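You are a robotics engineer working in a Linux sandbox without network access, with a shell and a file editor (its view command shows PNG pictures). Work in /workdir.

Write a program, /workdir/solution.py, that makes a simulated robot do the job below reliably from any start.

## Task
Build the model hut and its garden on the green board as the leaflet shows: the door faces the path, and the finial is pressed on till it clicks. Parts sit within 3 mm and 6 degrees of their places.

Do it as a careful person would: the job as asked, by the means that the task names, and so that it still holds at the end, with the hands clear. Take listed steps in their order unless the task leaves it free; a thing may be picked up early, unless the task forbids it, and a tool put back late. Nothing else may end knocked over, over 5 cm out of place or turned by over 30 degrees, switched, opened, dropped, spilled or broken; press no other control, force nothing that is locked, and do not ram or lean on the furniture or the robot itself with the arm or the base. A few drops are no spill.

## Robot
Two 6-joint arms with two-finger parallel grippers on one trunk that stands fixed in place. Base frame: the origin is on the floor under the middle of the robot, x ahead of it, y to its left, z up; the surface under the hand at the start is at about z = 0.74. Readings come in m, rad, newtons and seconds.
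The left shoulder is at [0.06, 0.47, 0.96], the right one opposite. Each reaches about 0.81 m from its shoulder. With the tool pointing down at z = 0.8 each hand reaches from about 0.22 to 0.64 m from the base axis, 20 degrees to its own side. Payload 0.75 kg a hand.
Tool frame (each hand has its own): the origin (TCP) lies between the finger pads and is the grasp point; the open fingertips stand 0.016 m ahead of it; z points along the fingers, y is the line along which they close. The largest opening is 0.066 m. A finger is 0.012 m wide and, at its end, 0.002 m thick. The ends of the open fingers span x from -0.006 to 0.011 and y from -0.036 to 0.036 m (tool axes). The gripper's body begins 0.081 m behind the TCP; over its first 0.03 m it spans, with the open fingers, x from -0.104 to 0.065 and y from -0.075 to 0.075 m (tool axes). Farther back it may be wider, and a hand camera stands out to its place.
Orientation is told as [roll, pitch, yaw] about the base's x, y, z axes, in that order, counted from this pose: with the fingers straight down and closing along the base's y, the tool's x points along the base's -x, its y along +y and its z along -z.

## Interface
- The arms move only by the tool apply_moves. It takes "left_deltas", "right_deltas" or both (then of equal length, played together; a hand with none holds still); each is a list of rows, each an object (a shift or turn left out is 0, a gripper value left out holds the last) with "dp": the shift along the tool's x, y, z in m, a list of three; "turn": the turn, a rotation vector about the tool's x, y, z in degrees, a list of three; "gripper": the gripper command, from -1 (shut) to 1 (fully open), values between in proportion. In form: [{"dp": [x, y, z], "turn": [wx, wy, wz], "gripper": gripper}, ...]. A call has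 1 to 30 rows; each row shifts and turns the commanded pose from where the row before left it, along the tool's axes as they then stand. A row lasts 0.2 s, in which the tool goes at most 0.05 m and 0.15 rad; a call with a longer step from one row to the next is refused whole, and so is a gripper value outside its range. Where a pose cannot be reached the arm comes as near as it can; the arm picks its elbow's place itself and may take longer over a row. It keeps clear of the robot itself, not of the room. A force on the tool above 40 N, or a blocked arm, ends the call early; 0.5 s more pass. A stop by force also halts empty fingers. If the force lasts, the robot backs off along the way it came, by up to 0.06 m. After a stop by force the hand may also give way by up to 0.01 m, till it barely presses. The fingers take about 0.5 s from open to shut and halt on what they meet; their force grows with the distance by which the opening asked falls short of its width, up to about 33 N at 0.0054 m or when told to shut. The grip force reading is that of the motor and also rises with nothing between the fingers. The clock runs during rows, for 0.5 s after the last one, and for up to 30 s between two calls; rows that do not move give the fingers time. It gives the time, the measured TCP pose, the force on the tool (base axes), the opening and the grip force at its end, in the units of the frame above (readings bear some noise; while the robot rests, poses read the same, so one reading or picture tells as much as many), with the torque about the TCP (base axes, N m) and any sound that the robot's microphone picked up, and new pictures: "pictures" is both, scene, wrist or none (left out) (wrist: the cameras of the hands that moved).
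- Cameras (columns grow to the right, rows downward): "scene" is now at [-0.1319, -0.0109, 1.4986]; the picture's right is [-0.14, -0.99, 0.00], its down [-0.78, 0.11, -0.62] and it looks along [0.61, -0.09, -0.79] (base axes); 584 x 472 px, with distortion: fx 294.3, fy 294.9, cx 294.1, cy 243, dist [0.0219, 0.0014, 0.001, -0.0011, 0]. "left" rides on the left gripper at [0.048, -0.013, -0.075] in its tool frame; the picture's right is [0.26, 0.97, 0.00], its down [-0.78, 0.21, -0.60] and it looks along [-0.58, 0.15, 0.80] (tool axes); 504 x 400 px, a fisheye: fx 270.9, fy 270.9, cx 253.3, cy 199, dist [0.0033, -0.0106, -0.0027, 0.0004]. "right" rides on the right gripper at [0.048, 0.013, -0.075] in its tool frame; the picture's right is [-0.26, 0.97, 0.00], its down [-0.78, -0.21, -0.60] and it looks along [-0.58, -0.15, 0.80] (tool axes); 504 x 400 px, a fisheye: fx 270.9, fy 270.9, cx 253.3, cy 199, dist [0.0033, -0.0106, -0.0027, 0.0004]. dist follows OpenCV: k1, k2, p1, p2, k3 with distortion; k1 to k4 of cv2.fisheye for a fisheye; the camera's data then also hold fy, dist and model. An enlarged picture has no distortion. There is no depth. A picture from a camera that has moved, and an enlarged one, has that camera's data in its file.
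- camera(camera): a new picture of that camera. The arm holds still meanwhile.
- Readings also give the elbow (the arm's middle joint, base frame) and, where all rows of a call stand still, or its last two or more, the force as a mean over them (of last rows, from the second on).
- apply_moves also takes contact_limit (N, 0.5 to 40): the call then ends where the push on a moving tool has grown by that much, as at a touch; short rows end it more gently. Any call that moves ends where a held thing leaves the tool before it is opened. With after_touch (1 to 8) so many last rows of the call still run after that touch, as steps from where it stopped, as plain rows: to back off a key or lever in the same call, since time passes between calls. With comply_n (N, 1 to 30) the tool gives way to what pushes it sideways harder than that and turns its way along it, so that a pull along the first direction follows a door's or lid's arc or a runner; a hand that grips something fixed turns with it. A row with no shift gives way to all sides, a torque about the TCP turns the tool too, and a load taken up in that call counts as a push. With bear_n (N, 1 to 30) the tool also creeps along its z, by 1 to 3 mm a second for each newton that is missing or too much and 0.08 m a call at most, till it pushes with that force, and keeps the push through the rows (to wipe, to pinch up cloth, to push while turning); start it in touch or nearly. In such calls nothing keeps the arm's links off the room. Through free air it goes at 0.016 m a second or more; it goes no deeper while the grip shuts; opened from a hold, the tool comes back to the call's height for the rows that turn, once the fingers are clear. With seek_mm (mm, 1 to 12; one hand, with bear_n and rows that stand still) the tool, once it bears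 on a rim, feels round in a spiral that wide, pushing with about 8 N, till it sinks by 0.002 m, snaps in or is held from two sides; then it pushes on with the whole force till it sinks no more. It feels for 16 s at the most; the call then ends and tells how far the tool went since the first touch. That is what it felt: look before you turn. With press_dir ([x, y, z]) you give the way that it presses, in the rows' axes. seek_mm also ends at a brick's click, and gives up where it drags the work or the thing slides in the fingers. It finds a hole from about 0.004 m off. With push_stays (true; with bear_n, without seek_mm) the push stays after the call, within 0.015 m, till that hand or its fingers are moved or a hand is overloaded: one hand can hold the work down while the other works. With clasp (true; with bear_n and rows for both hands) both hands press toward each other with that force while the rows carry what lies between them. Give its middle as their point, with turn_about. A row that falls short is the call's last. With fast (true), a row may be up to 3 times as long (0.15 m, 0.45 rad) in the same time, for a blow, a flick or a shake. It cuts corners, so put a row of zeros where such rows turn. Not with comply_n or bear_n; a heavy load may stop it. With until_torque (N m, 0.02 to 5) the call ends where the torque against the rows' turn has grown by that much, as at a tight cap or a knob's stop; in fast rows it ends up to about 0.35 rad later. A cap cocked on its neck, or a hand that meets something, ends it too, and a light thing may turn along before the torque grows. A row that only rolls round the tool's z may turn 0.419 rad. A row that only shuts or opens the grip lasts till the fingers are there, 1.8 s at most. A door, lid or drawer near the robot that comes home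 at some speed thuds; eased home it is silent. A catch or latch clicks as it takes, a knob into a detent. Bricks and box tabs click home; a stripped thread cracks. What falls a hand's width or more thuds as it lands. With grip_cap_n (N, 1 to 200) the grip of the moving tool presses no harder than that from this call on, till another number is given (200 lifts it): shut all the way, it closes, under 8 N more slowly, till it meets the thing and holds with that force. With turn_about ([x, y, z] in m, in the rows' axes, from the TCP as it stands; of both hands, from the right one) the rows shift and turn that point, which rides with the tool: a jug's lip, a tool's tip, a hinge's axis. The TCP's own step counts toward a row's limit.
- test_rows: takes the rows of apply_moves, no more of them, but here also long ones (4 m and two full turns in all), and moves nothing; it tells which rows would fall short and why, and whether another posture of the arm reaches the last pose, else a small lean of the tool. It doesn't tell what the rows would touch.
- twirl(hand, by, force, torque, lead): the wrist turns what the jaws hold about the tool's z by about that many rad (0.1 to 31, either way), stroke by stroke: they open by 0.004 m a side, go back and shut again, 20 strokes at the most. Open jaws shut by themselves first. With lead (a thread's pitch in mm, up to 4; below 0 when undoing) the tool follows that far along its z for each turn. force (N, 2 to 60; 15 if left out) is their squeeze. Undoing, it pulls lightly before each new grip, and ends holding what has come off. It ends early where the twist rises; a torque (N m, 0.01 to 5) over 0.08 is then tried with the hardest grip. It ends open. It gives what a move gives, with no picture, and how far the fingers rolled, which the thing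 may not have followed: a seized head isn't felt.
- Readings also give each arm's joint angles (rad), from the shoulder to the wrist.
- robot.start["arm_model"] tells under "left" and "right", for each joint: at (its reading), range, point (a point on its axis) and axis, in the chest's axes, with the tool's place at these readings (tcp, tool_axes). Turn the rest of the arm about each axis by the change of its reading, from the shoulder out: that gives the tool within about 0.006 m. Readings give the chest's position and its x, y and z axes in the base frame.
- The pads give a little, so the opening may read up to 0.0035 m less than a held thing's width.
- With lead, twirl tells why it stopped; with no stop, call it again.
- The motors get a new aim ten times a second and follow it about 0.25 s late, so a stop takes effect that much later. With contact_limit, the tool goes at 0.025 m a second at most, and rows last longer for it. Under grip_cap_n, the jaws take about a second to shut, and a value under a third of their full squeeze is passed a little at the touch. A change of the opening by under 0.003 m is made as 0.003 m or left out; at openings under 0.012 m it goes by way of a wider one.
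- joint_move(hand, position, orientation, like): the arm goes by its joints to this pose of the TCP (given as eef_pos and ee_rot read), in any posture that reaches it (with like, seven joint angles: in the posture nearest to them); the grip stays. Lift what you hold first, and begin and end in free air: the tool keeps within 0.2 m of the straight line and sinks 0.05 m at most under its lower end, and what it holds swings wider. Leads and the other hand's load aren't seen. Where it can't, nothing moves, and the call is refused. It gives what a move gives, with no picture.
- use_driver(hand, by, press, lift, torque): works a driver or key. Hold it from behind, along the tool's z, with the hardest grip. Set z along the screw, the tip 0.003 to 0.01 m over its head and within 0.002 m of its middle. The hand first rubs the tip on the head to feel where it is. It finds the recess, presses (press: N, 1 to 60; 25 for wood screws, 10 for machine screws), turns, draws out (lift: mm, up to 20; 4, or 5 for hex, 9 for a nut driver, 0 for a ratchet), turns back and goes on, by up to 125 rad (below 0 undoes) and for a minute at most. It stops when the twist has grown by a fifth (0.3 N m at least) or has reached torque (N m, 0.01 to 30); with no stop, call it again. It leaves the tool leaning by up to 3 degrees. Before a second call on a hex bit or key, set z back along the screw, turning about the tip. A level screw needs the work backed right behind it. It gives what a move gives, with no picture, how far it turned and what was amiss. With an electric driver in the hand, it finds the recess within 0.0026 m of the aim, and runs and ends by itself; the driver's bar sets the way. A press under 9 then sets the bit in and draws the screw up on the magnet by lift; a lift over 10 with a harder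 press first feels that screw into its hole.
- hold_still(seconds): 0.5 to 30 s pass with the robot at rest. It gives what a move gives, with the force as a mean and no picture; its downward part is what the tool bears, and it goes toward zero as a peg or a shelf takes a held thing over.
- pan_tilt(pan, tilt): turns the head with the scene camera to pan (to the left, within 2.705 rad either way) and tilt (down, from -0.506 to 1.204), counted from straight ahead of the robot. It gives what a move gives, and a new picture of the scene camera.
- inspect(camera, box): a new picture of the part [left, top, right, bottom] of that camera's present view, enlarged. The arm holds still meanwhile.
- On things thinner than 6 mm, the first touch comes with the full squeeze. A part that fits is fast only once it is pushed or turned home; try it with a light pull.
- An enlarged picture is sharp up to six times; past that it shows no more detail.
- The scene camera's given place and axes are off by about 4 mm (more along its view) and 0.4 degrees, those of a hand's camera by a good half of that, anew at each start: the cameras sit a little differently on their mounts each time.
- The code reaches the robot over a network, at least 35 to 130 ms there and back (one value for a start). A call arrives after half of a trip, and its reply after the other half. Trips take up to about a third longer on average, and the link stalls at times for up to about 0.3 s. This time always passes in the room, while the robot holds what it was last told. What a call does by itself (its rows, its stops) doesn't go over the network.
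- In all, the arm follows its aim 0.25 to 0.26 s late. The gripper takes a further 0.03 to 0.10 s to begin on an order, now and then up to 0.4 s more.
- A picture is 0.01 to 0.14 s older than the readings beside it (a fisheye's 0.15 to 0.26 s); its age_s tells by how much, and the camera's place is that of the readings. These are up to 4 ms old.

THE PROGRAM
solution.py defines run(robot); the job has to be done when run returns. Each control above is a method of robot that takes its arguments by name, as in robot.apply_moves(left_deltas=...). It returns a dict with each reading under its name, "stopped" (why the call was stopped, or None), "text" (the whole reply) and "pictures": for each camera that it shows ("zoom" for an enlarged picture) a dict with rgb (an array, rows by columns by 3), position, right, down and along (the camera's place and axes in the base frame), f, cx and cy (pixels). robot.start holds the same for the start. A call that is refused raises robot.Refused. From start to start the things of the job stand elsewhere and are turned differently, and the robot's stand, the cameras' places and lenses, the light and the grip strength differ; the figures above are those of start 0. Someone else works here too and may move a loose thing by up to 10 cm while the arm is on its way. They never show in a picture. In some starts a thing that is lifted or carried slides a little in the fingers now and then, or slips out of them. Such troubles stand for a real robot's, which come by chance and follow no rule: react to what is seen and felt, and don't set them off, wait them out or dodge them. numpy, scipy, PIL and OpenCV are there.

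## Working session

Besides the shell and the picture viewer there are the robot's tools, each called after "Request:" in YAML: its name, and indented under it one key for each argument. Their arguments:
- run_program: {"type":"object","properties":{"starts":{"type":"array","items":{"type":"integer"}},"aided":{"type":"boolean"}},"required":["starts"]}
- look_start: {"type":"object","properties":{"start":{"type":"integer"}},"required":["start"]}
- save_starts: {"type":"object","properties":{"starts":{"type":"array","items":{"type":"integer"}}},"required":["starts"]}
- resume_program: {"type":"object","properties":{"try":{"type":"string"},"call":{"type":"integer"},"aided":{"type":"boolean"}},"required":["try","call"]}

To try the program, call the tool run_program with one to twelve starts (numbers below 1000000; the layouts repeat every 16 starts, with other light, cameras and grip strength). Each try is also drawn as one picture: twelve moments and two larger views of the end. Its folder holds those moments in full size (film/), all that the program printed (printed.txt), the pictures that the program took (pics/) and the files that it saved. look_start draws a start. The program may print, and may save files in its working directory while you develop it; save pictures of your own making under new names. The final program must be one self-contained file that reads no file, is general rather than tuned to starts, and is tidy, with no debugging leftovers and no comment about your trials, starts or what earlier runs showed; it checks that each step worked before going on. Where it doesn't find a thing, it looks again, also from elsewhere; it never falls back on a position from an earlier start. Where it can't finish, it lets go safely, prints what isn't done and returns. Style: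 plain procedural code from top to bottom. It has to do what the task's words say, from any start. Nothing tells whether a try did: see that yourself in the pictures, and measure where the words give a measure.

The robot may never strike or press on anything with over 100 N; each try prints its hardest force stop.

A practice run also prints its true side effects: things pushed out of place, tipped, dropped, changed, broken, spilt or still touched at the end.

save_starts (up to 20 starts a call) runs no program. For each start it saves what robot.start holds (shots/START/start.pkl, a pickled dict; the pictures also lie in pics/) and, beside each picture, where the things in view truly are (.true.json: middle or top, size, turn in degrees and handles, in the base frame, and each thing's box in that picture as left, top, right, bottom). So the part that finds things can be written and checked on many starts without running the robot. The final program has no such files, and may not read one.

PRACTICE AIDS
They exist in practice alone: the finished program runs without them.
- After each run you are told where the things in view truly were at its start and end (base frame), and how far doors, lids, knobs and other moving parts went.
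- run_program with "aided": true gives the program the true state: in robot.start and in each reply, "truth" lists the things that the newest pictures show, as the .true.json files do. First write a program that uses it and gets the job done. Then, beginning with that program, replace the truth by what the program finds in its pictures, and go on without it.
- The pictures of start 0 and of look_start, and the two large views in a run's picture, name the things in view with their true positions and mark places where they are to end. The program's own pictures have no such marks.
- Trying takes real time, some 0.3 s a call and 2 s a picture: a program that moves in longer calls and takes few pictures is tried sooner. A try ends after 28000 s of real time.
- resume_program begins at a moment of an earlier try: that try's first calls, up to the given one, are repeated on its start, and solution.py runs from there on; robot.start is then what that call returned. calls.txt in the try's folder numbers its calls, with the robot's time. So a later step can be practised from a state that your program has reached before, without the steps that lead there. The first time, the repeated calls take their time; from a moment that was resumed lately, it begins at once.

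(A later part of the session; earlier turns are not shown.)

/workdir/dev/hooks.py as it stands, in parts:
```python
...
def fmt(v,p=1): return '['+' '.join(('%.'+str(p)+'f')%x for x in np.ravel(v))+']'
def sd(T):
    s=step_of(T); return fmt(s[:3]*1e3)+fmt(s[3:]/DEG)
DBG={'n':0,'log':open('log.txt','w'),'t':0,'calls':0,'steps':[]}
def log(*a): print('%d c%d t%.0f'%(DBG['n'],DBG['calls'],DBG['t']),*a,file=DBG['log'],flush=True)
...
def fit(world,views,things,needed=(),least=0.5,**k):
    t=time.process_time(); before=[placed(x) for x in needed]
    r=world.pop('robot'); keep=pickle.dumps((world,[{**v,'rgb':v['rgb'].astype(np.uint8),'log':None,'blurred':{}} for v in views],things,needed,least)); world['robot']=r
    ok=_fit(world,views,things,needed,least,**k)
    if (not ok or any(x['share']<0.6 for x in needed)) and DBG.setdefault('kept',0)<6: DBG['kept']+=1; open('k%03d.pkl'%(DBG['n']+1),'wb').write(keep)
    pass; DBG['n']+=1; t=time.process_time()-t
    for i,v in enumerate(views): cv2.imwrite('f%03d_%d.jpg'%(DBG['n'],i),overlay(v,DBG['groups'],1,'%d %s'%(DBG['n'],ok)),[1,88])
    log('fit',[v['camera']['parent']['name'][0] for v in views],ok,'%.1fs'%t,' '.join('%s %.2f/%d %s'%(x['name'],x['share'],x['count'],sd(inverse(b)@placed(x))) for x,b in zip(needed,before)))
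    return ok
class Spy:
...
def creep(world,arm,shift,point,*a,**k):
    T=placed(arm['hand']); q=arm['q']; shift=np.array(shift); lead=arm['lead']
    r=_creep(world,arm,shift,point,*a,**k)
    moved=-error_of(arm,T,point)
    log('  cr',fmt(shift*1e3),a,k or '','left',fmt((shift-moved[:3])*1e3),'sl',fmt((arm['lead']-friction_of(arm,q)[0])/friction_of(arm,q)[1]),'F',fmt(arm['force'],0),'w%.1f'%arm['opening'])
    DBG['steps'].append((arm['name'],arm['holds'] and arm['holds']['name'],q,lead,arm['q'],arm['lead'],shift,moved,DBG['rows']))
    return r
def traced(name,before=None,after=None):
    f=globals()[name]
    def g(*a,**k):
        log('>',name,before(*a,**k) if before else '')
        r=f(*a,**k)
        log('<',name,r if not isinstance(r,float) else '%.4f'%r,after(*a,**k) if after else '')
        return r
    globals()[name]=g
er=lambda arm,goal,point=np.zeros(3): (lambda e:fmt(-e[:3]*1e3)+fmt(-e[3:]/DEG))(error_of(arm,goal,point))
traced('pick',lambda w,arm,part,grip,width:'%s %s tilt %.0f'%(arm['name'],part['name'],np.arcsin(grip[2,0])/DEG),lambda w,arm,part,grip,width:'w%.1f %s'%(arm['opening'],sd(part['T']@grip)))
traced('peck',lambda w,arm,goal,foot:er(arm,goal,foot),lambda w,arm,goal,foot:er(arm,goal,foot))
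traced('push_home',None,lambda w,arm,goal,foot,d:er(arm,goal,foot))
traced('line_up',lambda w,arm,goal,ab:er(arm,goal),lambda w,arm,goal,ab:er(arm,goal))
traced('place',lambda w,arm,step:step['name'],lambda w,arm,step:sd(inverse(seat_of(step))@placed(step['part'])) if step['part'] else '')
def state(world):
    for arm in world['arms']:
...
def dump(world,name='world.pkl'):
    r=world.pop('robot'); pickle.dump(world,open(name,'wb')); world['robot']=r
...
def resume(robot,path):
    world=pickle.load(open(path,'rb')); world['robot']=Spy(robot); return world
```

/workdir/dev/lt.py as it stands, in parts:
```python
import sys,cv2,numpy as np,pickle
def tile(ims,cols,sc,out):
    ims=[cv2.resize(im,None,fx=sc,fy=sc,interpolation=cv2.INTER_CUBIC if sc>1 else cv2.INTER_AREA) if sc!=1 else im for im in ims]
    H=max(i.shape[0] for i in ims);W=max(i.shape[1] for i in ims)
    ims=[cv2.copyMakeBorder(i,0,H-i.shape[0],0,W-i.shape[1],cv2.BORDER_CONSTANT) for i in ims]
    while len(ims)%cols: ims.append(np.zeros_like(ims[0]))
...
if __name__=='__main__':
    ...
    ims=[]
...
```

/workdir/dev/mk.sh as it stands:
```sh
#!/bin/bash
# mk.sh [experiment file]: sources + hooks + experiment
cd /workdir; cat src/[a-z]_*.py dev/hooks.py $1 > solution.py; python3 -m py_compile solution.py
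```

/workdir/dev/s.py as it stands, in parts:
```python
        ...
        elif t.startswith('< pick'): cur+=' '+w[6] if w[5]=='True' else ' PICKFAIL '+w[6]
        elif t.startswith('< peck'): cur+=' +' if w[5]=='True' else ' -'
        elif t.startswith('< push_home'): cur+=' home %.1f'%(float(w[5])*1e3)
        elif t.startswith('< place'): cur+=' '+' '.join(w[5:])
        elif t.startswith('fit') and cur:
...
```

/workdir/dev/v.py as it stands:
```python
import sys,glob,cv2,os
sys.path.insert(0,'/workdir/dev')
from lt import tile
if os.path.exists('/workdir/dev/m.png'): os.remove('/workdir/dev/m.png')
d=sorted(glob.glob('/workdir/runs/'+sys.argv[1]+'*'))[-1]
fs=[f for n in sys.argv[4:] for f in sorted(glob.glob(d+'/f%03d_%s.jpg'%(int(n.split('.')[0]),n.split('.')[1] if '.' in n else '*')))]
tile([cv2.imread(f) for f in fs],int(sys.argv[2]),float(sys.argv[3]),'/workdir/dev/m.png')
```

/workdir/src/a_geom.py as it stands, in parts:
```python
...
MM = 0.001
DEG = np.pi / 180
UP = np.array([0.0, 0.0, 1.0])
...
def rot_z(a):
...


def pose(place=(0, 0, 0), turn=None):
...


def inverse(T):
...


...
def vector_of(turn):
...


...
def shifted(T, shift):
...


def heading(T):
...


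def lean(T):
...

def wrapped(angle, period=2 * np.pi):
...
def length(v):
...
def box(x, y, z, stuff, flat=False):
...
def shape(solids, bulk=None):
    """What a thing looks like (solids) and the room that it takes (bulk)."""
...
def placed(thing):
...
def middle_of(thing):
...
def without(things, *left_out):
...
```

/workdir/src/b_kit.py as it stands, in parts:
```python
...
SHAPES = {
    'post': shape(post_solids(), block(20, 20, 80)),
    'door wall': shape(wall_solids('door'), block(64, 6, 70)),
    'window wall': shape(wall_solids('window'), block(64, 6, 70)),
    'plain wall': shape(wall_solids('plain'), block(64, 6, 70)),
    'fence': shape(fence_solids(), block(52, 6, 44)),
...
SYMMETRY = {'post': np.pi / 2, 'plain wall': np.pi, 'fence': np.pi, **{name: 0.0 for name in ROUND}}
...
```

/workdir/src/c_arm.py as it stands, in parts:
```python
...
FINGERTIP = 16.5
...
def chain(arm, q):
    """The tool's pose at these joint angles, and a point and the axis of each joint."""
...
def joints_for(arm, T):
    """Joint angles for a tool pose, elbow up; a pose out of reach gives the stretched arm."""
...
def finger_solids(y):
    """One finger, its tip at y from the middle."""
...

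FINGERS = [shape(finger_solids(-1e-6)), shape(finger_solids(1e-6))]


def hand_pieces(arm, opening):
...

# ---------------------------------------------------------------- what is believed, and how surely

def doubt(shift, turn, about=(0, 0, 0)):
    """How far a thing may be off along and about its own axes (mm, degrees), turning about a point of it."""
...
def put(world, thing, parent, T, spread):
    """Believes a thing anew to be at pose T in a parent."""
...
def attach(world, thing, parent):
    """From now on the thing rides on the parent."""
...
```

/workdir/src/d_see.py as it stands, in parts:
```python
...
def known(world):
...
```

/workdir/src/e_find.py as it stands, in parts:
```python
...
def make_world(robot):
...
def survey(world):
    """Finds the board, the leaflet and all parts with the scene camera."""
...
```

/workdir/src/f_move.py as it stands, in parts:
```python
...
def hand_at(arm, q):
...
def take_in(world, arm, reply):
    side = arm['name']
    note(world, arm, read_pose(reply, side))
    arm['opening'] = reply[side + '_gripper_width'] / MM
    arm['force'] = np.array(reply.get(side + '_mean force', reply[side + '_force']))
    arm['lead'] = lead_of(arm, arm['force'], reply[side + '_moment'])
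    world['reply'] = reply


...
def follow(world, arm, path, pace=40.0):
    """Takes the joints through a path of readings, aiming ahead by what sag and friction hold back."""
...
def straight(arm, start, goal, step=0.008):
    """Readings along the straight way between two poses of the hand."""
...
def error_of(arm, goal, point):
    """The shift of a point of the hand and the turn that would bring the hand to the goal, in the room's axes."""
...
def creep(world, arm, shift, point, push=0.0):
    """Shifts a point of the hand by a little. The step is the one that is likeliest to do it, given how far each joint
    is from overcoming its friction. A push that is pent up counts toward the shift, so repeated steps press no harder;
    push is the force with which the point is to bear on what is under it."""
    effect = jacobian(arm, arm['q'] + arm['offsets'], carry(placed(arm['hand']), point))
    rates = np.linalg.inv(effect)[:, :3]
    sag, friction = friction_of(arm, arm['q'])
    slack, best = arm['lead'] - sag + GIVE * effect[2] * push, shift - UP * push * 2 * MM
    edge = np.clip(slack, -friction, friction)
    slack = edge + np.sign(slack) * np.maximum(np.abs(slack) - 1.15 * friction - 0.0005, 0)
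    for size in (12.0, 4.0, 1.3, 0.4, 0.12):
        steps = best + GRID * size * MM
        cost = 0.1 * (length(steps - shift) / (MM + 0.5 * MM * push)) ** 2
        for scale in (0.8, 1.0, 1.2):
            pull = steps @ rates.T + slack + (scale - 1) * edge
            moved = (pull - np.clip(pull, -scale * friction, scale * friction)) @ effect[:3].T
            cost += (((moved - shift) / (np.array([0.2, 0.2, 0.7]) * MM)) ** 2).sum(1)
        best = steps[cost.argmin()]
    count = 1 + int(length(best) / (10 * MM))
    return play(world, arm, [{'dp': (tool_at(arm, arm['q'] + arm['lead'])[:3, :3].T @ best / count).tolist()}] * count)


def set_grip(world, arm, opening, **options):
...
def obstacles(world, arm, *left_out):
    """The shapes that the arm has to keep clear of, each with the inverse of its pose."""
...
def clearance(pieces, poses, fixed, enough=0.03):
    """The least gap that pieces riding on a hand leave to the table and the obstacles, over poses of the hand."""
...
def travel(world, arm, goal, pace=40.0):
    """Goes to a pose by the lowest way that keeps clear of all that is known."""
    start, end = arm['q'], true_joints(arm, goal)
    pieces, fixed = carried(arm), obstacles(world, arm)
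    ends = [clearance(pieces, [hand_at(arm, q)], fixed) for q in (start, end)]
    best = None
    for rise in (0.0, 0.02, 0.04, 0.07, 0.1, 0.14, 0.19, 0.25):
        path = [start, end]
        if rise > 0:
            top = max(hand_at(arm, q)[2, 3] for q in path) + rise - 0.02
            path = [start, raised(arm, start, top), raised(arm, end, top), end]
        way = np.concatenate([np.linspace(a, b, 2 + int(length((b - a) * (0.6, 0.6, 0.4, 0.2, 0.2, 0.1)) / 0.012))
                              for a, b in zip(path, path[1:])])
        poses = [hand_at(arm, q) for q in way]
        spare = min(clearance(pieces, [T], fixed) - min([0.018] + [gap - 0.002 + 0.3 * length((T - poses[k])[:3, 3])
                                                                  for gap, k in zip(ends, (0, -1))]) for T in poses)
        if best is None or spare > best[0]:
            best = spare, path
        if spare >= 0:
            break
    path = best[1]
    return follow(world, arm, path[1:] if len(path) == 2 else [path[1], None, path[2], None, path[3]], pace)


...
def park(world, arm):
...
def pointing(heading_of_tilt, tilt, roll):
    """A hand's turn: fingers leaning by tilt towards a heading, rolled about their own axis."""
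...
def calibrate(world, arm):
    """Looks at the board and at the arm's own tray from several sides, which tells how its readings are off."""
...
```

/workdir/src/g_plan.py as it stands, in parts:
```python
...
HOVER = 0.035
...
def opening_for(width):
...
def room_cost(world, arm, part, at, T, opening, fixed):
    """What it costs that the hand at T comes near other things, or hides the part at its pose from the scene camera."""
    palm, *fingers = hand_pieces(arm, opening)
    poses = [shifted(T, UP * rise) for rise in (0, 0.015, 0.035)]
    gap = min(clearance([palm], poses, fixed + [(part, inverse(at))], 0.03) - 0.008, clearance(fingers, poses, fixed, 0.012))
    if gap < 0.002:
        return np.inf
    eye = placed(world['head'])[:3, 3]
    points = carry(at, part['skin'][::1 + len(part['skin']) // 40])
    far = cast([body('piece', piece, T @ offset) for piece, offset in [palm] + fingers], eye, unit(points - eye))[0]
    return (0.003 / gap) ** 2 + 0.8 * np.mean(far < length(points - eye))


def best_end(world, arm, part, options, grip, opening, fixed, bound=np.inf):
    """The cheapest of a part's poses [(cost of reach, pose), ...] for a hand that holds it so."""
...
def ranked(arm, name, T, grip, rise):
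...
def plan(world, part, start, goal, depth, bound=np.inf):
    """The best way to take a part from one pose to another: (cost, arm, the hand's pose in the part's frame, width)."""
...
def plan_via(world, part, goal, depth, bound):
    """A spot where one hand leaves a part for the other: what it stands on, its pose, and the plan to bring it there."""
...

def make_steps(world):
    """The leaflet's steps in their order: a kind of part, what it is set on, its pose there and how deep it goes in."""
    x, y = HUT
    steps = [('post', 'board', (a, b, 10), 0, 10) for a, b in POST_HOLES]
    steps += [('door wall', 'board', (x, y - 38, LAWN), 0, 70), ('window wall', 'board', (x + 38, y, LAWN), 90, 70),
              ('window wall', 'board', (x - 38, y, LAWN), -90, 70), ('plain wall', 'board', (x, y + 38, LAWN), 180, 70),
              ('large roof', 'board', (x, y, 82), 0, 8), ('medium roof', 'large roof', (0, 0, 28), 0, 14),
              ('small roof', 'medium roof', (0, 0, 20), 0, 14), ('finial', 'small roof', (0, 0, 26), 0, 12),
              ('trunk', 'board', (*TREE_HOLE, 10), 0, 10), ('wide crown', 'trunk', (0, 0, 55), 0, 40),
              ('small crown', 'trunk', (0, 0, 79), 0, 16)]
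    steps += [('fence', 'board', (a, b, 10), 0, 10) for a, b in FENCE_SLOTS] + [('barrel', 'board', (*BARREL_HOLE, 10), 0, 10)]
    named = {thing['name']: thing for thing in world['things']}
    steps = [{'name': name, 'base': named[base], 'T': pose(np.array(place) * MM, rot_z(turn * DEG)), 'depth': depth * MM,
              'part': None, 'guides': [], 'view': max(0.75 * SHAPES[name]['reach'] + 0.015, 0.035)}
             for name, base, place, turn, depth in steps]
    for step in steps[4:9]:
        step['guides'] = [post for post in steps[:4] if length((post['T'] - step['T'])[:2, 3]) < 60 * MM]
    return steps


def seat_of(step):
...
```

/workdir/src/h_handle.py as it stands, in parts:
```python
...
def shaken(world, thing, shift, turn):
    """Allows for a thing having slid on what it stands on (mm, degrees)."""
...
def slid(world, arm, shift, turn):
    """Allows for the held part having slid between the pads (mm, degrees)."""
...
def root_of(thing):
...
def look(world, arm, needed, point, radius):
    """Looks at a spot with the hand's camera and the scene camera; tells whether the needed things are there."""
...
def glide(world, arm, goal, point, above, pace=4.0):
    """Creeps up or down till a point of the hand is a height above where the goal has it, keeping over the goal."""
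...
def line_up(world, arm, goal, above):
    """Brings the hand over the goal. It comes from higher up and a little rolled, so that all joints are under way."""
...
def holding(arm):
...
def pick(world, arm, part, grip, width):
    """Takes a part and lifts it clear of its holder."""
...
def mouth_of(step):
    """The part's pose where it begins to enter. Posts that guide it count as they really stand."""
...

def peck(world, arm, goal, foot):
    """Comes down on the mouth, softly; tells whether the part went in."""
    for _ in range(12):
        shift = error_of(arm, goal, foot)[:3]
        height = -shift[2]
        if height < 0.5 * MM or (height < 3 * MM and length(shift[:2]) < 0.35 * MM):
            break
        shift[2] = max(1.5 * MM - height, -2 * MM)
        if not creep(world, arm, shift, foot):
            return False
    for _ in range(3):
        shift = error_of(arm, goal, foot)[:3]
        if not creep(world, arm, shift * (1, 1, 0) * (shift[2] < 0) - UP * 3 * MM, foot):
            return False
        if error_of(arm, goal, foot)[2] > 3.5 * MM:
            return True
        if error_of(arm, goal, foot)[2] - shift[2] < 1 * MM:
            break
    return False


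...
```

```bash
cd /workdir && cp -r src /tmp/src_ctx_a && python3 - <<'EOF'
import re
def sub(f,a,b):
    s=open(f).read(); assert s.count(a)==1,(f,a,s.count(a)); open(f,'w').write(s.replace(a,b))
sub('src/c_arm.py','''FINGERS = [shape(finger_solids(-1e-6)), shape(finger_solids(1e-6))]
''','''FINGERS = [shape(finger_solids(-1e-6)), shape(finger_solids(1e-6))]
LIMB = shape([box((-200, 25), (-35, 35), (-35, 35), 'dark')])
''')
sub('src/c_arm.py','''

# ---------------------------------------------------------------- what is believed''','''

def forearm_piece(arm, T):
    _, points, axes = chain(arm, joints_for(arm, T))
    return LIMB, inverse(T) @ pose(points[3], np.column_stack([axes[3], axes[4], np.cross(axes[3], axes[4])]))


# ---------------------------------------------------------------- what is believed''')
sub('src/f_move.py','''    world['reply'] = reply
''','''    world['sounds'] += str(reply.get('heard') or '')
''')
sub('src/f_move.py','''        spare = min(clearance(pieces, [T], fixed) - min([0.018] + [gap - 0.002 + 0.3 * length((T - poses[k])[:3, 3])
                                                                  for gap, k in zip(ends, (0, -1))]) for T in poses)
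''','''        gaps = np.array([clearance(pieces + [forearm_piece(arm, T)], [T], fixed) for T in poses])
        due = [gaps[k] - 0.002 + 0.3 * length(np.array(poses)[:, :3, 3] - poses[k][:3, 3]) for k in (0, -1)]
        spare = (gaps - np.minimum(np.min(due, 0), 0.018)).min()
''')
sub('src/f_move.py','''    ends = [clearance(pieces, [hand_at(arm, q)], fixed) for q in (start, end)]
''','')
sub('src/g_plan.py','''    gap = min(clearance([palm], poses, fixed + [(part, inverse(at))], 0.03) - 0.008, clearance(fingers, poses, fixed, 0.012))
''','''    gap = min(clearance([palm, forearm_piece(arm, T)], poses, fixed + [(part, inverse(at))], 0.03) - 0.008,
              clearance(fingers, poses, fixed, 0.012))
''')
sub('src/g_plan.py','''    steps = [{'name': name, 'base': named[base], 'T': pose(np.array(place) * MM, rot_z(turn * DEG)), 'depth': depth * MM,
              'part': None, 'guides': [], 'view': max(0.75 * SHAPES[name]['reach'] + 0.015, 0.035)}
             for name, base, place, turn, depth in steps]
''','''    steps = [make_step(name, named[base], pose(np.array(place) * MM, rot_z(turn * DEG)), depth * MM)
             for name, base, place, turn, depth in steps]
''')
sub('src/g_plan.py','''def make_steps(world):
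    """The leaflet's steps in their order: a kind of part, what it is set on, its pose there and how deep it goes in."""
''','''def make_step(name, base, T, depth):
    """A kind of part, what it is set on, its pose there and how deep it goes in."""
    return {'name': name, 'base': base, 'T': T, 'depth': depth, 'part': None, 'guides': [],
            'view': max(0.75 * SHAPES[name]['reach'] + 0.015, 0.035)}


def make_steps(world):
    """The leaflet's steps in their order."""
''')
s=open('src/h_handle.py').read()
s=s[:s.index('def peck(')]+'''def sink(world, arm, goal, foot, depth):
    """Comes down softly on the mouth and goes on into it, pressing a little harder while the part doesn't move.
    Gives the way that is left."""
    for _ in range(12):
        shift = error_of(arm, goal, foot)[:3]
        height = -shift[2]
        if height < 0.5 * MM or (height < 3 * MM and length(shift[:2]) < 0.35 * MM):
            break
        shift[2] = max(1.5 * MM - height, -2 * MM)
        creep(world, arm, shift, foot)
    stuck, inside = 0, False
    while True:
        shift = error_of(arm, goal, foot)[:3]
        left = depth - shift[2]
        if shift[2] > 3.5 * MM and not inside:
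            inside, goal, shift = True, shifted(goal, -shift * (1, 1, 0)), shift * UP
        if left < -4 * MM or stuck >= (2 if left < 2 * MM else 4):
            return left
        down = 1.5 * MM if stuck else np.clip(left + 1.5 * MM, 3 * MM, (6 if inside else 3) * MM)
        aside = shift * (1, 1, 0) * (1.0 if shift[2] < 0 else 0.5)
        moved = creep(world, arm, aside - UP * down, foot, 1.8 * stuck) and error_of(arm, goal, foot)[2] - shift[2] > 0.7 * MM
        stuck = 0 if moved else stuck + 1


def miss_of(step, part):
    """How far a part's foot is beside its seat and above it, and by how much the part is turned or leans."""
    T = inverse(seat_of(step)) @ placed(part)
    period = SYMMETRY.get(part['name'], 2 * np.pi)
    return length(T[:2, 3]), T[2, 3], max(lean(T), abs(wrapped(heading(T), period)) if period else 0.0)


def seated(step, part):
    beside, above, turn = miss_of(step, part)
    return beside < (3 if step['depth'] else 15) * MM and abs(above) < 3 * MM and turn < 6 * DEG


DITHER = [np.zeros(3)] * 2 + [rot_z(2.4 * k)[:, 0] * 0.3 * np.sqrt(k + 2) * MM for k in range(10)]


def insert(world, arm, step, spin):
    """Brings the held part to its mouth and into it."""
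    part, base = arm['holds'], step['base']
    for count, aside in enumerate(DITHER):
        goal = shifted(mouth_of(step), aside) @ spin @ inverse(part['T'])
        turn = error_of(arm, goal, np.zeros(3))[3:]
        if count == 0 or length(turn) > 1.0 * DEG or abs(turn[2]) > 0.35 * DEG:
            line_up(world, arm, goal, 0.007)
        shaken(world, root_of(base), 0.4, 0.1)
        slid(world, arm, 0.4, 0.5)
        if not (holding(arm) and look(world, arm, [part, base], mouth_of(step)[:3, 3], step['view'])):
            return False
        goal, foot = shifted(mouth_of(step), aside) @ spin @ inverse(part['T']), part['T'][:3, 3]
        if sink(world, arm, goal, foot, step['depth']) < 3 * MM:
            creep(world, arm, np.zeros(3), foot)
            slid(world, arm, 1.5, 1.0)
            shaken(world, root_of(base), 0.7, 0.2)
            look(world, arm, [part, base], middle_of(part), part['reach'] + 0.02)
            if miss_of(step, part)[1] < min(0.5 * step['depth'] + 2 * MM, 6 * MM):
                return True
        glide(world, arm, goal, foot, 0.006, 8.0)
        for guide in step['guides']:
            shaken(world, guide['part'], 0.15, 0.5)
    return False


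def release(world, arm, base):
    """Opens the fingers and takes the hand away, straight up."""
    part, arm['holds'] = arm['holds'], None
    put(world, part, base, inverse(placed(base)) @ placed(part), doubt((1, 1, 1.5), 1.5))
    set_grip(world, arm, opening_for(arm['width']))
    T = placed(arm['hand'])
    follow(world, arm, straight(arm, T, shifted(T, UP * HOVER)), 15.0)
    shaken(world, root_of(base), 1.0, 0.3)


def place(world, arm, step):
    """Takes the held part to its place; tells whether it sits there."""
    part, base = arm['holds'], step['base']
    grip = inverse(part['T'])
    options = ranked(arm, part['name'], seat_of(step), grip, step['depth'] + 0.02)
    at = best_end(world, arm, part, options, grip, opening_for(arm['width']), obstacles(world, arm))[1]
    spin = inverse(seat_of(step)) @ (options[0][1] if at is None else at)
    if not travel(world, arm, shifted(mouth_of(step), UP * 0.025) @ spin @ grip):
        return False
    shaken(world, root_of(base), 1.5, 0.5)
    slid(world, arm, 1.5, 2.0)
    if not (holding(arm) and look(world, arm, [part, base], mouth_of(step)[:3, 3], step['view'] + 0.02)
            and insert(world, arm, step, spin)):
        return False
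    release(world, arm, base)
    put(world, part, base, step['T'], doubt((0.7, 0.7, 1.0), (0.5, 0.5, 1.5)))
    return look(world, arm, [part, base], middle_of(part), part['reach'] + 0.02) and seated(step, part)


def press(world, finial):
    """Presses on the finial's shoulders with the fingertips, harder and harder; tells whether it clicked."""
    tip, choices = UP * FINGERTIP * MM, []
    for arm in world['arms']:
        for tilt in np.radians(np.arange(-42, 43, 6)):
            grip = pose(np.array([-6 * np.tan(tilt), 0, 20.5]) * MM, pointing(0, tilt, 0)) @ pose(-tip)
            cost, at = ranked(arm, 'finial', placed(finial), grip, 0.03)[0]
            away = length(placed(arm['hand'])[:3, 3] - at[:3, 3]) + 0.1 * length(vector_of(arm['T'][:3, :3].T @ (at @ grip)[:3, :3]))
            choices.append((cost + (tilt / 0.4) ** 2 + away, arm, inverse(placed(finial)) @ at @ grip))
    _, arm, grip = min(choices, key=lambda choice: choice[0])
    park(world, without(world['arms'], arm)[0])
    travel(world, arm, shifted(placed(finial) @ grip, UP * 0.035))
    set_grip(world, arm, 12.0)
    line_up(world, arm, placed(finial) @ grip, 0.018)
    shaken(world, world['board'], 1.0, 0.3)
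    if not look(world, arm, [finial], middle_of(finial), 0.035):
        return False
    goal = placed(finial) @ grip
    glide(world, arm, goal, tip, 0.001)
    for push in (3, 7, 11, 15, 19, 23, 27, 30):
        if 'snap' in world['sounds'] or not creep(world, arm, error_of(arm, goal, tip)[:3] * (1, 1, 0), tip, push):
            break
    for push in (push / 2, 0):
        creep(world, arm, error_of(arm, goal, tip)[:3] * (1, 1, 0), tip, push)
    glide(world, arm, goal, tip, 0.03, 8.0)
    return 'snap' in world['sounds']
'''
open('src/h_handle.py','w').write(s)
open('src/z_run.py','w').write('''

# ---------------------------------------------------------------- the job

def loose_parts(world, name):
    used = [step['part'] for step in world['steps']]
    return [part for part in without(world['parts'], *used) if part['name'] == name and part['found']]


def bring(world, step):
    """Moves a part of the step's kind to its seat or, if no hand can do that well, to a spot where the other takes over."""
    part = min(loose_parts(world, step['name']), key=lambda part: any(part['parent'] is tray for tray in world['trays']))
    cost, arm, grip, width = plan(world, part, placed(part), seat_of(step), step['depth'])
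    target, base = step, step['base']
    if cost > 2.5:
        under, spot, first = plan_via(world, part, seat_of(step), step['depth'], cost - 0.5)
        if spot is not None:
            target, base = make_step(part['name'], world['board'], inverse(placed(world['board'])) @ spot, 0.0), under
            cost, arm, grip, width = first
    if arm is None:
        return False
    park(world, without(world['arms'], arm)[0])
    if not (pick(world, arm, part, grip, width) and place(world, arm, target)):
        return False
    attach(world, part, base)
    target['part'] = part
    return True


def build(world):
    for step in world['steps']:
        while step['part'] is None:
            if not bring(world, step):
                return
        if step['name'] == 'finial' and 'snap' not in world['sounds']:
            press(world, step['part']) or press(world, step['part'])


def run(robot):
    world = make_world(robot)
    for arm in world['arms']:
        park(world, arm)
    survey(world)
    for arm in world['arms'][::-1]:
        park(world, without(world['arms'], arm)[0])
        calibrate(world, arm)
    world['steps'] = make_steps(world)
    build(world)
    if all(arm['holds'] is None for arm in world['arms']):
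        for arm in world['arms']:
            park(world, arm)
    missing = [step['name'] for step in world['steps'] if step['part'] is None]
    if 'snap' not in world['sounds']:
        missing.append('click of the finial')
    print('Not done: ' + ', '.join(missing) if missing else 'The hut and its garden are built.')
''')
s=open('dev/hooks.py').read()
s=s.replace('''traced('peck',lambda w,arm,goal,foot:er(arm,goal,foot),lambda w,arm,goal,foot:er(arm,goal,foot))
traced('push_home',None,lambda w,arm,goal,foot,d:er(arm,goal,foot))
''','''traced('sink',lambda w,arm,goal,foot,d:er(arm,goal,foot),lambda w,arm,goal,foot,d:er(arm,goal,foot))
traced('press')
''')
s=s.replace('''traced('place',lambda w,arm,step:step['name'],lambda w,arm,step:sd(inverse(seat_of(step))@placed(step['part'])) if step['part'] else '')
''','''def _pl(w,arm,step): DBG['part']=arm['holds']; return step['name']+('' if step['depth'] else ' via')
traced('place',_pl,lambda w,arm,step:fmt(np.array(miss_of(step,DBG['part']))/(MM,MM,DEG)))
''')
s=s.replace("""for x,b in zip(needed,before)))
""","""for x,b in zip(needed,before)),'|',*['%s=%.2f/%d'%(x['name'][:8],x['share'],x['count']) for x in known(world) if x['count']>=15 and x['share']<0.35])
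""")
s+='''_bring=bring
def bring(world,step):
    dump(world,'w%d.pkl'%DBG['calls']); log('DUMP',step['name'])
    t=time.process_time(); r=_bring(world,step)
    if not r: dump(world,'fail%d.pkl'%DBG['calls']); log('!FAIL')
    return r
_run=run
def run(robot):
    try: _run(Spy(robot))
    except Exception: print(traceback.format_exc()[-700:])
    log('END'); pickle.dump(DBG['steps'],open('steps.pkl','wb'))
'''
open('dev/hooks.py','w').write(s)
s=open('dev/s.py').read()
s=s.replace("""        elif t.startswith('< peck'): cur+=' +' if w[5]=='True' else ' -'
        elif t.startswith('< push_home'): cur+=' home %.1f'%(float(w[5])*1e3)
""","""        elif t.startswith('< sink'): cur+=' s%.0f'%(float(w[5])*1e3)
        elif t.startswith('< press'): cur+=' press '+w[5]
        elif t.startswith('> place') and 'via' in t: cur+=' via'
""")
open('dev/s.py','w').write(s)
EOF
cat > dev/e14.py <<'EOF'
def run(robot):
    world=resume(robot,'/workdir/runs/017_start2/h11.pkl'); step=world['steps'][11]; arm=world['arms'][0]
    try:
        part=arm['holds']; place(world,arm,step); step['part']=part; press(world,part); build(world)
        for arm in world['arms']: park(world,arm)
    except Exception: print(traceback.format_exc())
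EOF
dev/mk.sh dev/e14.py; grep -n "heard" runs/019_start2/texts.txt | head
```

```text
587:heard: snap
```

Request:
resume_program:
  try: "017_start2"
  call: 702

```text
start 2: the program ran to its end; ended at 1845 s after 523 calls; force stops 0; side effects: none; picture: runs/020_start2/film.png
truly, at the start (base frame, m): green garden board middle [0.43, 0.054, 0.75], turned -85.0 degrees; grooved corner post middle [0.52, 0.445, 0.784], turned -90.0 degrees; grooved corner post middle [0.52, 0.385, 0.784], turned -90.0 degrees; grooved corner post middle [0.52, 0.325, 0.784], turned -90.0 degrees; grooved corner post middle [0.52, 0.265, 0.784], turned -90.0 degrees; plain wall panel middle [0.455, 0.3, 0.779], turned -90.0 degrees; window wall panel middle [0.39, 0.41, 0.779], turned -90.0 degrees; window wall panel middle [0.455, 0.41, 0.779], turned -90.0 degrees; door wall panel middle [0.39, 0.3, 0.779], turned -90.0 degrees; large roof tier middle [0.508, -0.203, 0.765], turned -94.0 degrees; medium roof tier middle [0.343, -0.188, 0.761], turned -94.0 degrees; small roof tier middle [0.302, -0.322, 0.763], turned -94.0 degrees; tree trunk middle [0.544, -0.346, 0.791], turned -94.0 degrees; wide tree crown middle [0.411, -0.339, 0.756], turned -94.0 degrees; small tree crown middle [0.487, -0.342, 0.758], turned -94.0 degrees; rain barrel middle [0.27, 0.41, 0.765], turned -90.0 degrees
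truly, at the end (base frame, m): green garden board middle [0.43, 0.054, 0.75], turned -85.0 degrees; grooved corner post middle [0.416, 0.127, 0.79], turned -175.0 degrees; grooved corner post middle [0.422, 0.05, 0.79], turned -85.0 degrees; grooved corner post middle [0.498, 0.056, 0.79], turned 95.0 degrees; window wall panel middle [0.461, 0.053, 0.795], turned 5.0 degrees; door wall panel middle [0.42, 0.087, 0.795], turned -85.0 degrees; large roof tier middle [0.459, 0.093, 0.843], turned -175.0 degrees; medium roof tier middle [0.459, 0.093, 0.867], turned 169.0 degrees; small roof tier middle [0.459, 0.093, 0.889], turned -175.0 degrees; tree trunk middle [0.489, -0.031, 0.797], turned -101.0 degrees; wide tree crown middle [0.489, -0.031, 0.817], turned -176.0 degrees; small tree crown middle [0.489, -0.031, 0.843], turned 154.0 degrees; rain barrel middle [0.414, -0.014, 0.771], turned 64.0 degrees; picket fence middle [0.343, 0.139, 0.771], turned -85.0 degrees; picket fence middle [0.352, 0.023, 0.771], turned 95.0 degrees; picket fence middle [0.358, -0.045, 0.771], turned -85.0 degrees
```

```bash
cd /workdir && python3 dev/s.py 020; grep -E "sink|press|REPLY" runs/020_start2/log.txt | cut -c1-170 | head -40
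```

```text
020_start2
 s-2 True [0.2 -0.5 0.0] {REPLY None ['heard: snap'] [('heard', 'snap')]} {REPLY stopped in row 6 (left hand): the held thing left the tool; the commanded pose is now the measured one [} press True low 0.59
5 c52 R trunk/-30: w14.8 s2 True [0.1 2.2 0.2] low 0.81
12 c106 R wide crown/-12: w53.3 s1 True [0.4 0.2 0.2] low 0.71
19 c157 R small crown/-12: w39.1 s1 F25 F27 True [0.7 0.8 0.0] low 0.68
28 c208 L fence/-24: w5.0 s-0 True [0.4 0.1 0.3] low 0.80
35 c257 L fence/-12: w50.9 s10 s11 s13 s10 s-0 True [0.2 0.2 0.1] low 0.88
46 c403 L fence/-12: w5.0 s1 True [0.4 0.3 0.2] low 0.89
53 c456 L barrel/-24: w24.7 s9 s-0 True [0.6 0.4 0.1] low 0.86
2 c9 t1119 > sink [-1.9 0.2 6.9][0.5 0.3 -0.3]
2 c16 t1132 < sink -0.0021 [0.7 -0.4 -14.1][0.6 0.4 0.3]
4 c25 t1139 > press 
5 c43 t1168 REPLY None ['heard: snap'] [('heard', 'snap')]
5 c45 t1172 REPLY stopped in row 6 (left hand): the held thing left the tool; the commanded pose is now the measured one ['stopped in row 6 (left hand): the held thing le
5 c51 t1182 < press True 
10 c81 t1223 > sink [-2.7 -0.4 5.8][-0.3 0.3 0.2]
10 c97 t1249 < sink 0.0016 [1.1 0.3 -10.4][-0.3 0.7 -0.2]
17 c137 t1298 > sink [0.7 -1.0 5.5][-0.2 0.2 -0.5]
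17 c148 t1316 < sink 0.0006 [-1.0 -0.4 -39.4][-0.9 1.0 -0.7]
24 c188 t1366 > sink [-1.0 -2.2 5.1][-0.6 0.5 -0.6]
24 c197 t1381 < sink 0.0007 [1.3 0.1 -15.3][0.1 -0.1 -0.8]
33 c239 t1438 > sink [-0.3 -0.5 8.7][-0.4 -0.2 -0.1]
33 c248 t1454 < sink -0.0002 [0.8 -0.5 -10.2][-0.5 -0.3 0.2]
40 c289 t1508 > sink [1.3 0.2 7.0][-0.2 0.1 -0.2]
40 c306 t1536 < sink 0.0095 [0.5 -1.0 -0.5][0.4 0.5 0.1]
41 c311 t1540 > sink [-1.1 -0.4 10.4][-0.0 -0.1 -0.5]
41 c328 t1568 < sink 0.0113 [-0.0 0.0 1.3][0.3 0.1 -0.2]
42 c335 t1574 > sink [-1.4 1.1 4.7][0.8 0.5 -0.1]
42 c352 t1602 < sink 0.0128 [-0.5 -0.2 2.8][0.7 0.0 -0.1]
43 c356 t1604 > sink [0.7 -0.8 5.8][0.8 0.1 0.1]
43 c373 t1632 < sink 0.0096 [0.1 -0.7 -0.4][0.5 -0.2 0.1]
44 c378 t1636 > sink [-0.7 -0.4 8.4][-0.1 0.0 -0.5]
44 c394 t1662 < sink -0.0000 [0.3 -0.2 -10.0][-0.7 -0.5 -0.4]
51 c436 t1717 > sink [0.9 1.3 3.7][0.0 -0.2 -0.5]
51 c447 t1735 < sink 0.0010 [0.8 -0.3 -9.0][1.1 0.8 -0.1]
58 c487 t1790 > sink [2.0 1.5 5.3][0.3 -0.1 0.1]
58 c494 t1802 < sink 0.0094 [0.5 -1.1 -0.6][0.8 0.1 0.1]
59 c502 t1812 > sink [1.0 -0.7 10.7][-0.2 -0.3 -0.2]
59 c512 t1828 < sink -0.0001 [0.2 -0.9 -10.1][-0.5 -0.4 0.1]
```

View /workdir/runs/020_start2/film.png

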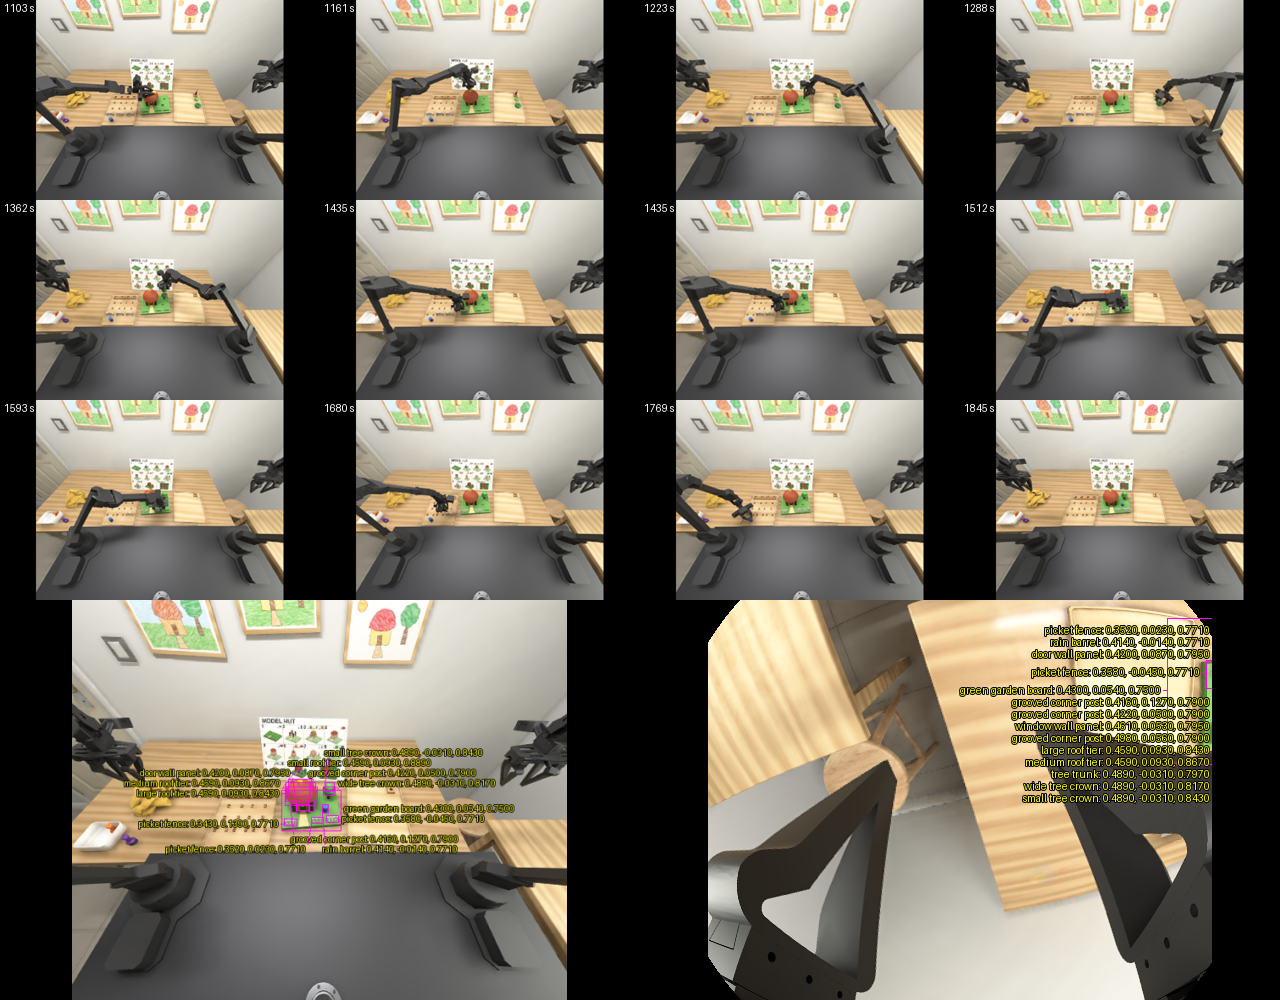

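```bash
cd /workdir && awk '$1==41||$1==42' runs/020_start2/log.txt | cut -c1-150 | head -44; python3 dev/v.py 020 3 0.8 42
```

```text
41 c311 t1540 fit ['l', 'l', 's'] True 0.6s fence 0.91/292 [0.2 0.3 -0.1][-0.0 -0.0 0.0] board 0.94/590 [0.1 0.1 -0.0][-0.0 -0.0 0.0] |
41 c311 t1540 > sink [-1.1 -0.4 10.4][-0.0 -0.1 -0.5]
41 c312 t1542   cr [1.1 0.4 -2.0] ()  left [0.5 -0.5 -0.3] sl [1.2 0.4 1.2 -0.7 -0.8 -0.7] F [3 -7 2] w50.9
41 c313 t1544   cr [0.5 -0.5 -2.0] ()  left [-0.1 0.4 -0.0] sl [0.3 1.0 1.3 0.5 -0.8 0.0] F [1 -3 5] w50.9
41 c314 t1546   cr [-0.1 0.4 -2.0] ()  left [0.1 -0.3 0.9] sl [-0.0 1.0 0.8 0.6 -0.7 0.4] F [-0 1 4] w50.9
41 c315 t1547   cr [0.1 -0.3 -2.0] ()  left [-0.6 -0.3 0.6] sl [0.7 1.0 0.9 1.0 -0.8 0.6] F [-0 -0 4] w50.9
41 c316 t1549   cr [-0.6 -0.3 0.3] ()  left [-0.5 -0.8 0.6] sl [-0.0 0.9 -0.1 0.5 0.9 -0.1] F [-3 7 2] w50.9
41 c317 t1550   cr [-0.5 -0.8 0.6] ()  left [-1.1 -0.2 -0.7] sl [-0.9 1.0 -1.3 -0.6 0.9 -0.8] F [-7 15 2] w50.9
41 c318 t1552   cr [-1.1 -0.2 -0.7] ()  left [-0.4 0.6 -0.2] sl [-0.6 1.0 -0.9 -0.2 0.6 -0.2] F [-6 13 2] w50.9
41 c319 t1554   cr [-0.4 0.6 -0.2] ()  left [0.8 0.7 -0.2] sl [-0.3 0.8 -0.8 -0.2 1.0 -0.4] F [-5 10 1] w50.9
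41 c320 t1555   cr [0.8 0.7 -0.2] ()  left [0.8 0.7 -0.2] sl [-0.2 0.5 -0.1 -0.4 0.0 -0.3] F [-1 3 1] w50.9
41 c321 t1557   cr [0.8 0.7 -0.2] ()  left [-1.0 -0.4 -0.5] sl [1.1 0.7 -1.2 -1.0 0.9 -0.0] F [-7 12 1] w50.9
41 c322 t1558   cr [-1.0 -0.4 -0.5] ()  left [-1.1 -0.0 -0.5] sl [-0.3 1.0 -0.9 -0.1 -0.9 -0.1] F [-6 11 3] w50.9
41 c323 t1560   cr [-1.1 -0.0 -0.5] ()  left [0.4 0.3 -0.8] sl [-0.2 0.4 -0.5 -1.0 0.9 -0.9] F [-2 5 -1] w50.9
41 c324 t1562   cr [0.4 0.3 -3.0] (0.0,)  left [-0.0 1.5 -1.2] sl [-0.3 1.0 -0.6 0.4 -0.8 0.4] F [-5 9 3] w50.9
41 c325 t1563   cr [-0.0 1.5 -3.0] (0.0,)  left [0.3 0.2 -3.3] sl [1.0 0.4 -0.8 -1.0 1.0 -0.2] F [-4 7 -1] w50.9
41 c326 t1565   cr [0.3 0.2 -1.5] (1.8,)  left [0.0 0.4 -1.7] sl [0.8 0.4 -0.9 -0.7 0.3 -0.3] F [-4 7 -0] w50.9
41 c327 t1566   cr [0.0 0.4 -1.5] (3.6,)  left [0.0 -0.0 -1.7] sl [0.9 -0.2 0.0 -0.7 0.9 -0.3] F [1 -2 -3] w50.9
41 c328 t1568   cr [0.0 -0.0 -1.5] (5.4,)  left [0.0 -0.0 -1.6] sl [1.1 -0.1 0.1 -1.2 0.9 -0.3] F [1 -2 -3] w50.9
41 c328 t1568 < sink 0.0113 [-0.0 0.0 1.3][0.3 0.1 -0.2]
41 c329 t1570   cr [0.0 -0.0 4.7] ()  left [0.4 -0.6 1.1] sl [0.6 -0.3 -1.2 -1.2 0.9 -0.3] F [-3 5 -4] w50.9
41 c330 t1571   cr [0.4 -0.6 1.1] ()  left [-0.4 0.8 -1.3] sl [-0.2 -0.2 -1.2 -1.0 0.8 -0.3] F [-3 6 -4] w50.9
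41 c331 t1573   cr [-0.4 0.8 -1.3] ()  left [-0.6 0.5 -2.6] sl [0.7 -0.3 -1.2 -1.1 0.8 -0.5] F [-3 4 -5] w50.9
41 c332 t1574   cr [-0.6 0.5 -2.6] ()  left [1.0 -1.1 1.6] sl [-0.5 -0.9 1.2 0.8 -0.9 0.3] F [9 -17 -5] w50.9
42 c335 t1574 fit ['l', 'l', 's'] True 0.5s fence 0.91/304 [0.2 -0.1 0.1][-0.1 -0.0 0.0] board 0.93/587 [0.0 -0.1 -0.0][-0.0 0.0 0.0] |
42 c335 t1574 > sink [-1.4 1.1 4.7][0.8 0.5 -0.1]
42 c336 t1577   cr [1.4 -1.1 -2.0] ()  left [0.1 1.2 -1.5] sl [0.2 0.1 1.0 0.8 -0.9 0.1] F [4 -8 -0] w50.9
42 c337 t1578   cr [0.1 1.2 -2.0] ()  left [-0.7 0.2 -1.0] sl [0.3 0.0 1.3 1.1 -0.7 0.5] F [5 -10 -0] w50.9
42 c338 t1580   cr [-0.7 0.2 -1.7] ()  left [-0.9 0.2 0.1] sl [0.2 0.3 1.3 0.8 -0.9 0.7] F [4 -8 1] w50.9
42 c339 t1582   cr [-0.9 0.2 0.1] ()  left [-0.6 -1.2 0.3] sl [-0.6 0.5 -0.7 0.2 0.9 -0.1] F [-3 7 -1] w50.9
42 c340 t1583   cr [-0.6 -1.2 0.3] ()  left [-0.3 -0.3 -0.1] sl [-0.8 0.6 -1.4 0.3 0.5 -0.5] F [-6 12 0] w50.9
42 c341 t1585   cr [-0.3 -0.3 -0.1] ()  left [1.3 0.9 -0.5] sl [-0.9 0.8 -1.2 0.8 0.8 0.5] F [-6 13 1] w50.9
42 c342 t1586   cr [1.3 0.9 -0.5] ()  left [1.2 1.1 -0.5] sl [-0.1 0.7 -0.1 1.0 -0.7 0.8] F [-2 4 2] w50.9
42 c343 t1588   cr [1.2 1.1 -0.5] ()  left [-1.2 -0.9 -0.5] sl [0.6 0.3 -0.5 0.3 0.5 0.4] F [-3 4 -1] w50.9
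42 c344 t1590   cr [-1.2 -0.9 -0.5] ()  left [-1.2 -0.8 -0.5] sl [-1.0 0.5 0.3 0.6 -0.5 0.3] F [0 0 1] w50.9
42 c345 t1591   cr [-1.2 -0.8 -0.5] ()  left [-0.8 -0.4 -0.5] sl [-0.5 0.6 -0.1 0.6 -0.1 0.2] F [-2 4 1] w50.9
42 c346 t1593   cr [-0.8 -0.4 -0.5] ()  left [0.4 0.5 -0.7] sl [-0.4 0.6 -0.1 1.2 -0.4 0.4] F [-2 4 1] w50.9
42 c347 t1594   cr [0.4 0.5 -0.7] ()  left [0.2 0.8 -0.9] sl [-0.2 0.8 -1.1 0.7 0.9 0.3] F [-6 13 1] w50.9
42 c348 t1596   cr [0.2 0.8 -3.0] (0.0,)  left [0.3 0.9 -1.2] sl [0.6 1.1 -1.1 0.5 -0.9 0.3] F [-7 12 4] w50.9
42 c349 t1598   cr [0.3 0.9 -3.0] (0.0,)  left [-0.8 0.9 -4.3] sl [1.0 0.6 -1.2 -0.3 0.9 0.2] F [-7 11 0] w50.9
42 c350 t1599   cr [-0.8 0.9 -1.5] (1.8,)  left [-0.6 0.1 -1.5] sl [-0.2 -0.1 -0.0 -0.3 0.9 -0.4] F [1 -1 -3] w50.9
42 c351 t1601   cr [-0.6 0.1 -1.5] (3.6,)  left [-0.3 -0.1 -1.7] sl [-0.4 -0.2 0.3 -0.9 0.8 -0.3] F [2 -4 -3] w50.9
42 c352 t1602   cr [-0.3 -0.1 -1.5] (5.4,)  left [0.5 0.2 -2.2] sl [-0.1 -0.2 -0.1 -0.3 0.8 -0.0] F [1 -1 -3] w50.9
42 c352 t1602 < sink 0.0128 [-0.5 -0.2 2.8][0.7 0.0 -0.1]
```

```bash
cd /workdir && grep -A14 -E "^(327|328) " runs/020_start2/texts.txt | grep -E "^[0-9]|left" | cut -c1-200; ls runs/020_start2 | grep -v "^f[0-9]"; sed -n 326,330p runs/020_start2/calls.txt | cut -c1-250
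```

```text
327 apply_moves t: 1566.3
left_eef_pos: [0.3491, 0.0165, 0.8024]
left_ee_rot: [0.01, -0.237, 0.033]
left_force: [1.5, -2.2, -3.0]
left_mean force: [0.83, -2.29, -3.24]
left_moment: [-0.25, -0.16, -0.09]
left_gripper_width: 0.0509
left_grasp_force: 22.8
left_joint angles: [1.084, 0.766, 0.0, 1.283, -0.257, 1.011, 1.244]
left_elbow: [0.1781, 0.248, 1.1351]
328 apply_moves t: 1567.9
left_eef_pos: [0.3491, 0.0165, 0.8025]
left_ee_rot: [0.01, -0.237, 0.033]
left_force: [0.7, -1.8, -2.2]
left_mean force: [0.72, -2.39, -3.0]
left_moment: [-0.21, -0.21, -0.08]
left_gripper_width: 0.0509
left_grasp_force: 23.0
left_joint angles: [1.084, 0.766, 0.0, 1.283, -0.255, 1.011, 1.244]
left_elbow: [0.1781, 0.248, 1.1351]
calls.txt
film
film.png
k001.pkl
k002.pkl
k003.pkl
k025.pkl
k027.pkl
log.txt
pics
printed.txt
solution.py
texts.txt
w106.pkl
w157.pkl
w206.pkl
w257.pkl
w403.pkl
w456.pkl
w51.pkl
326 522.3 s apply_moves
327 524.3 s apply_moves
328 524.4 s camera
329 524.5 s inspect
330 524.6 s inspect
```

```bash
cd /workdir && python3 - <<'EOF'
def sub(f,a,b):
    s=open(f).read(); assert s.count(a)==1,(f,a,s.count(a)); open(f,'w').write(s.replace(a,b))
sub('src/f_move.py','''(MM + 0.5 * MM * push)) ** 2
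        for scale in (0.8, 1.0, 1.2):''','''(MM + 3 * MM * push)) ** 2
        for scale in (1.0,) if push else (0.8, 1.0, 1.2):''')
sub('src/h_handle.py','''    for _ in range(12):
        shift = error_of(arm, goal, foot)[:3]
        height = -shift[2]
        if height < 0.5 * MM or (height < 3 * MM and length(shift[:2]) < 0.35 * MM):
            break
        shift[2] = max(1.5 * MM - height, -2 * MM)
        creep(world, arm, shift, foot)
''','''    for _ in range(8):
        shift = error_of(arm, goal, foot)[:3]
        if shift[2] > -1.5 * MM:
            break
        shift[2] = -2 * MM if shift[2] < -5 * MM or length(shift[:2]) < 0.8 * MM else -1 * MM
        creep(world, arm, shift, foot)
''')
sub('src/h_handle.py','''stuck >= (2 if left < 2 * MM else 4):''','''stuck >= (2 if left < 2 * MM else len(PUSHES)):''')
sub('src/h_handle.py','''        aside = shift * (1, 1, 0) * (1.0 if shift[2] < 0 else 0.5)
        moved = creep(world, arm, aside - UP * down, foot, 1.8 * stuck) and error_of(arm, goal, foot)[2] - shift[2] > 0.7 * MM
''','''        aside = shift * (1, 1, 0) * (0.5 if inside else 1.0) + rot_z(2.1 * stuck)[:, 0] * 0.7 * MM * (stuck > 2)
        moved = creep(world, arm, aside - UP * down, foot, PUSHES[stuck]) and error_of(arm, goal, foot)[2] - shift[2] > 0.7 * MM
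''')
sub('src/h_handle.py','''def sink(world''','''PUSHES = (0.0, 1.0, 2.5, 2.5, 2.5, 4.0)


def sink(world''')
sub('src/h_handle.py','''    for count, aside in enumerate(DITHER):
        goal = shifted(mouth_of(step), aside) @ spin @ inverse(part['T'])
        turn = error_of(arm, goal, np.zeros(3))[3:]
        if count == 0 or length(turn) > 1.0 * DEG or abs(turn[2]) > 0.35 * DEG:
            line_up(world, arm, goal, 0.007)
''','''    for aside in DITHER:
        line_up(world, arm, shifted(mouth_of(step), aside) @ spin @ inverse(part['T']), 0.007)
''')
sub('src/h_handle.py','''abs(above) < 3 * MM and''','''abs(above) < 4.5 * MM and''')
sub('src/h_handle.py','''creep(world, arm, error_of(arm, goal, tip)[:3] * (1, 1, 0), tip, push):
            break''','''creep(world, arm, error_of(arm, goal, tip)[:3] * (1, 1, 0) - UP * MM, tip, push):
            break''')
sub('src/h_handle.py','''for push in (3, 7, 11, 15, 19, 23, 27, 30):''','''for push in (2, 6, 10, 14, 18, 22, 26):''')
EOF
dev/mk.sh
```

```text
(no output)
```

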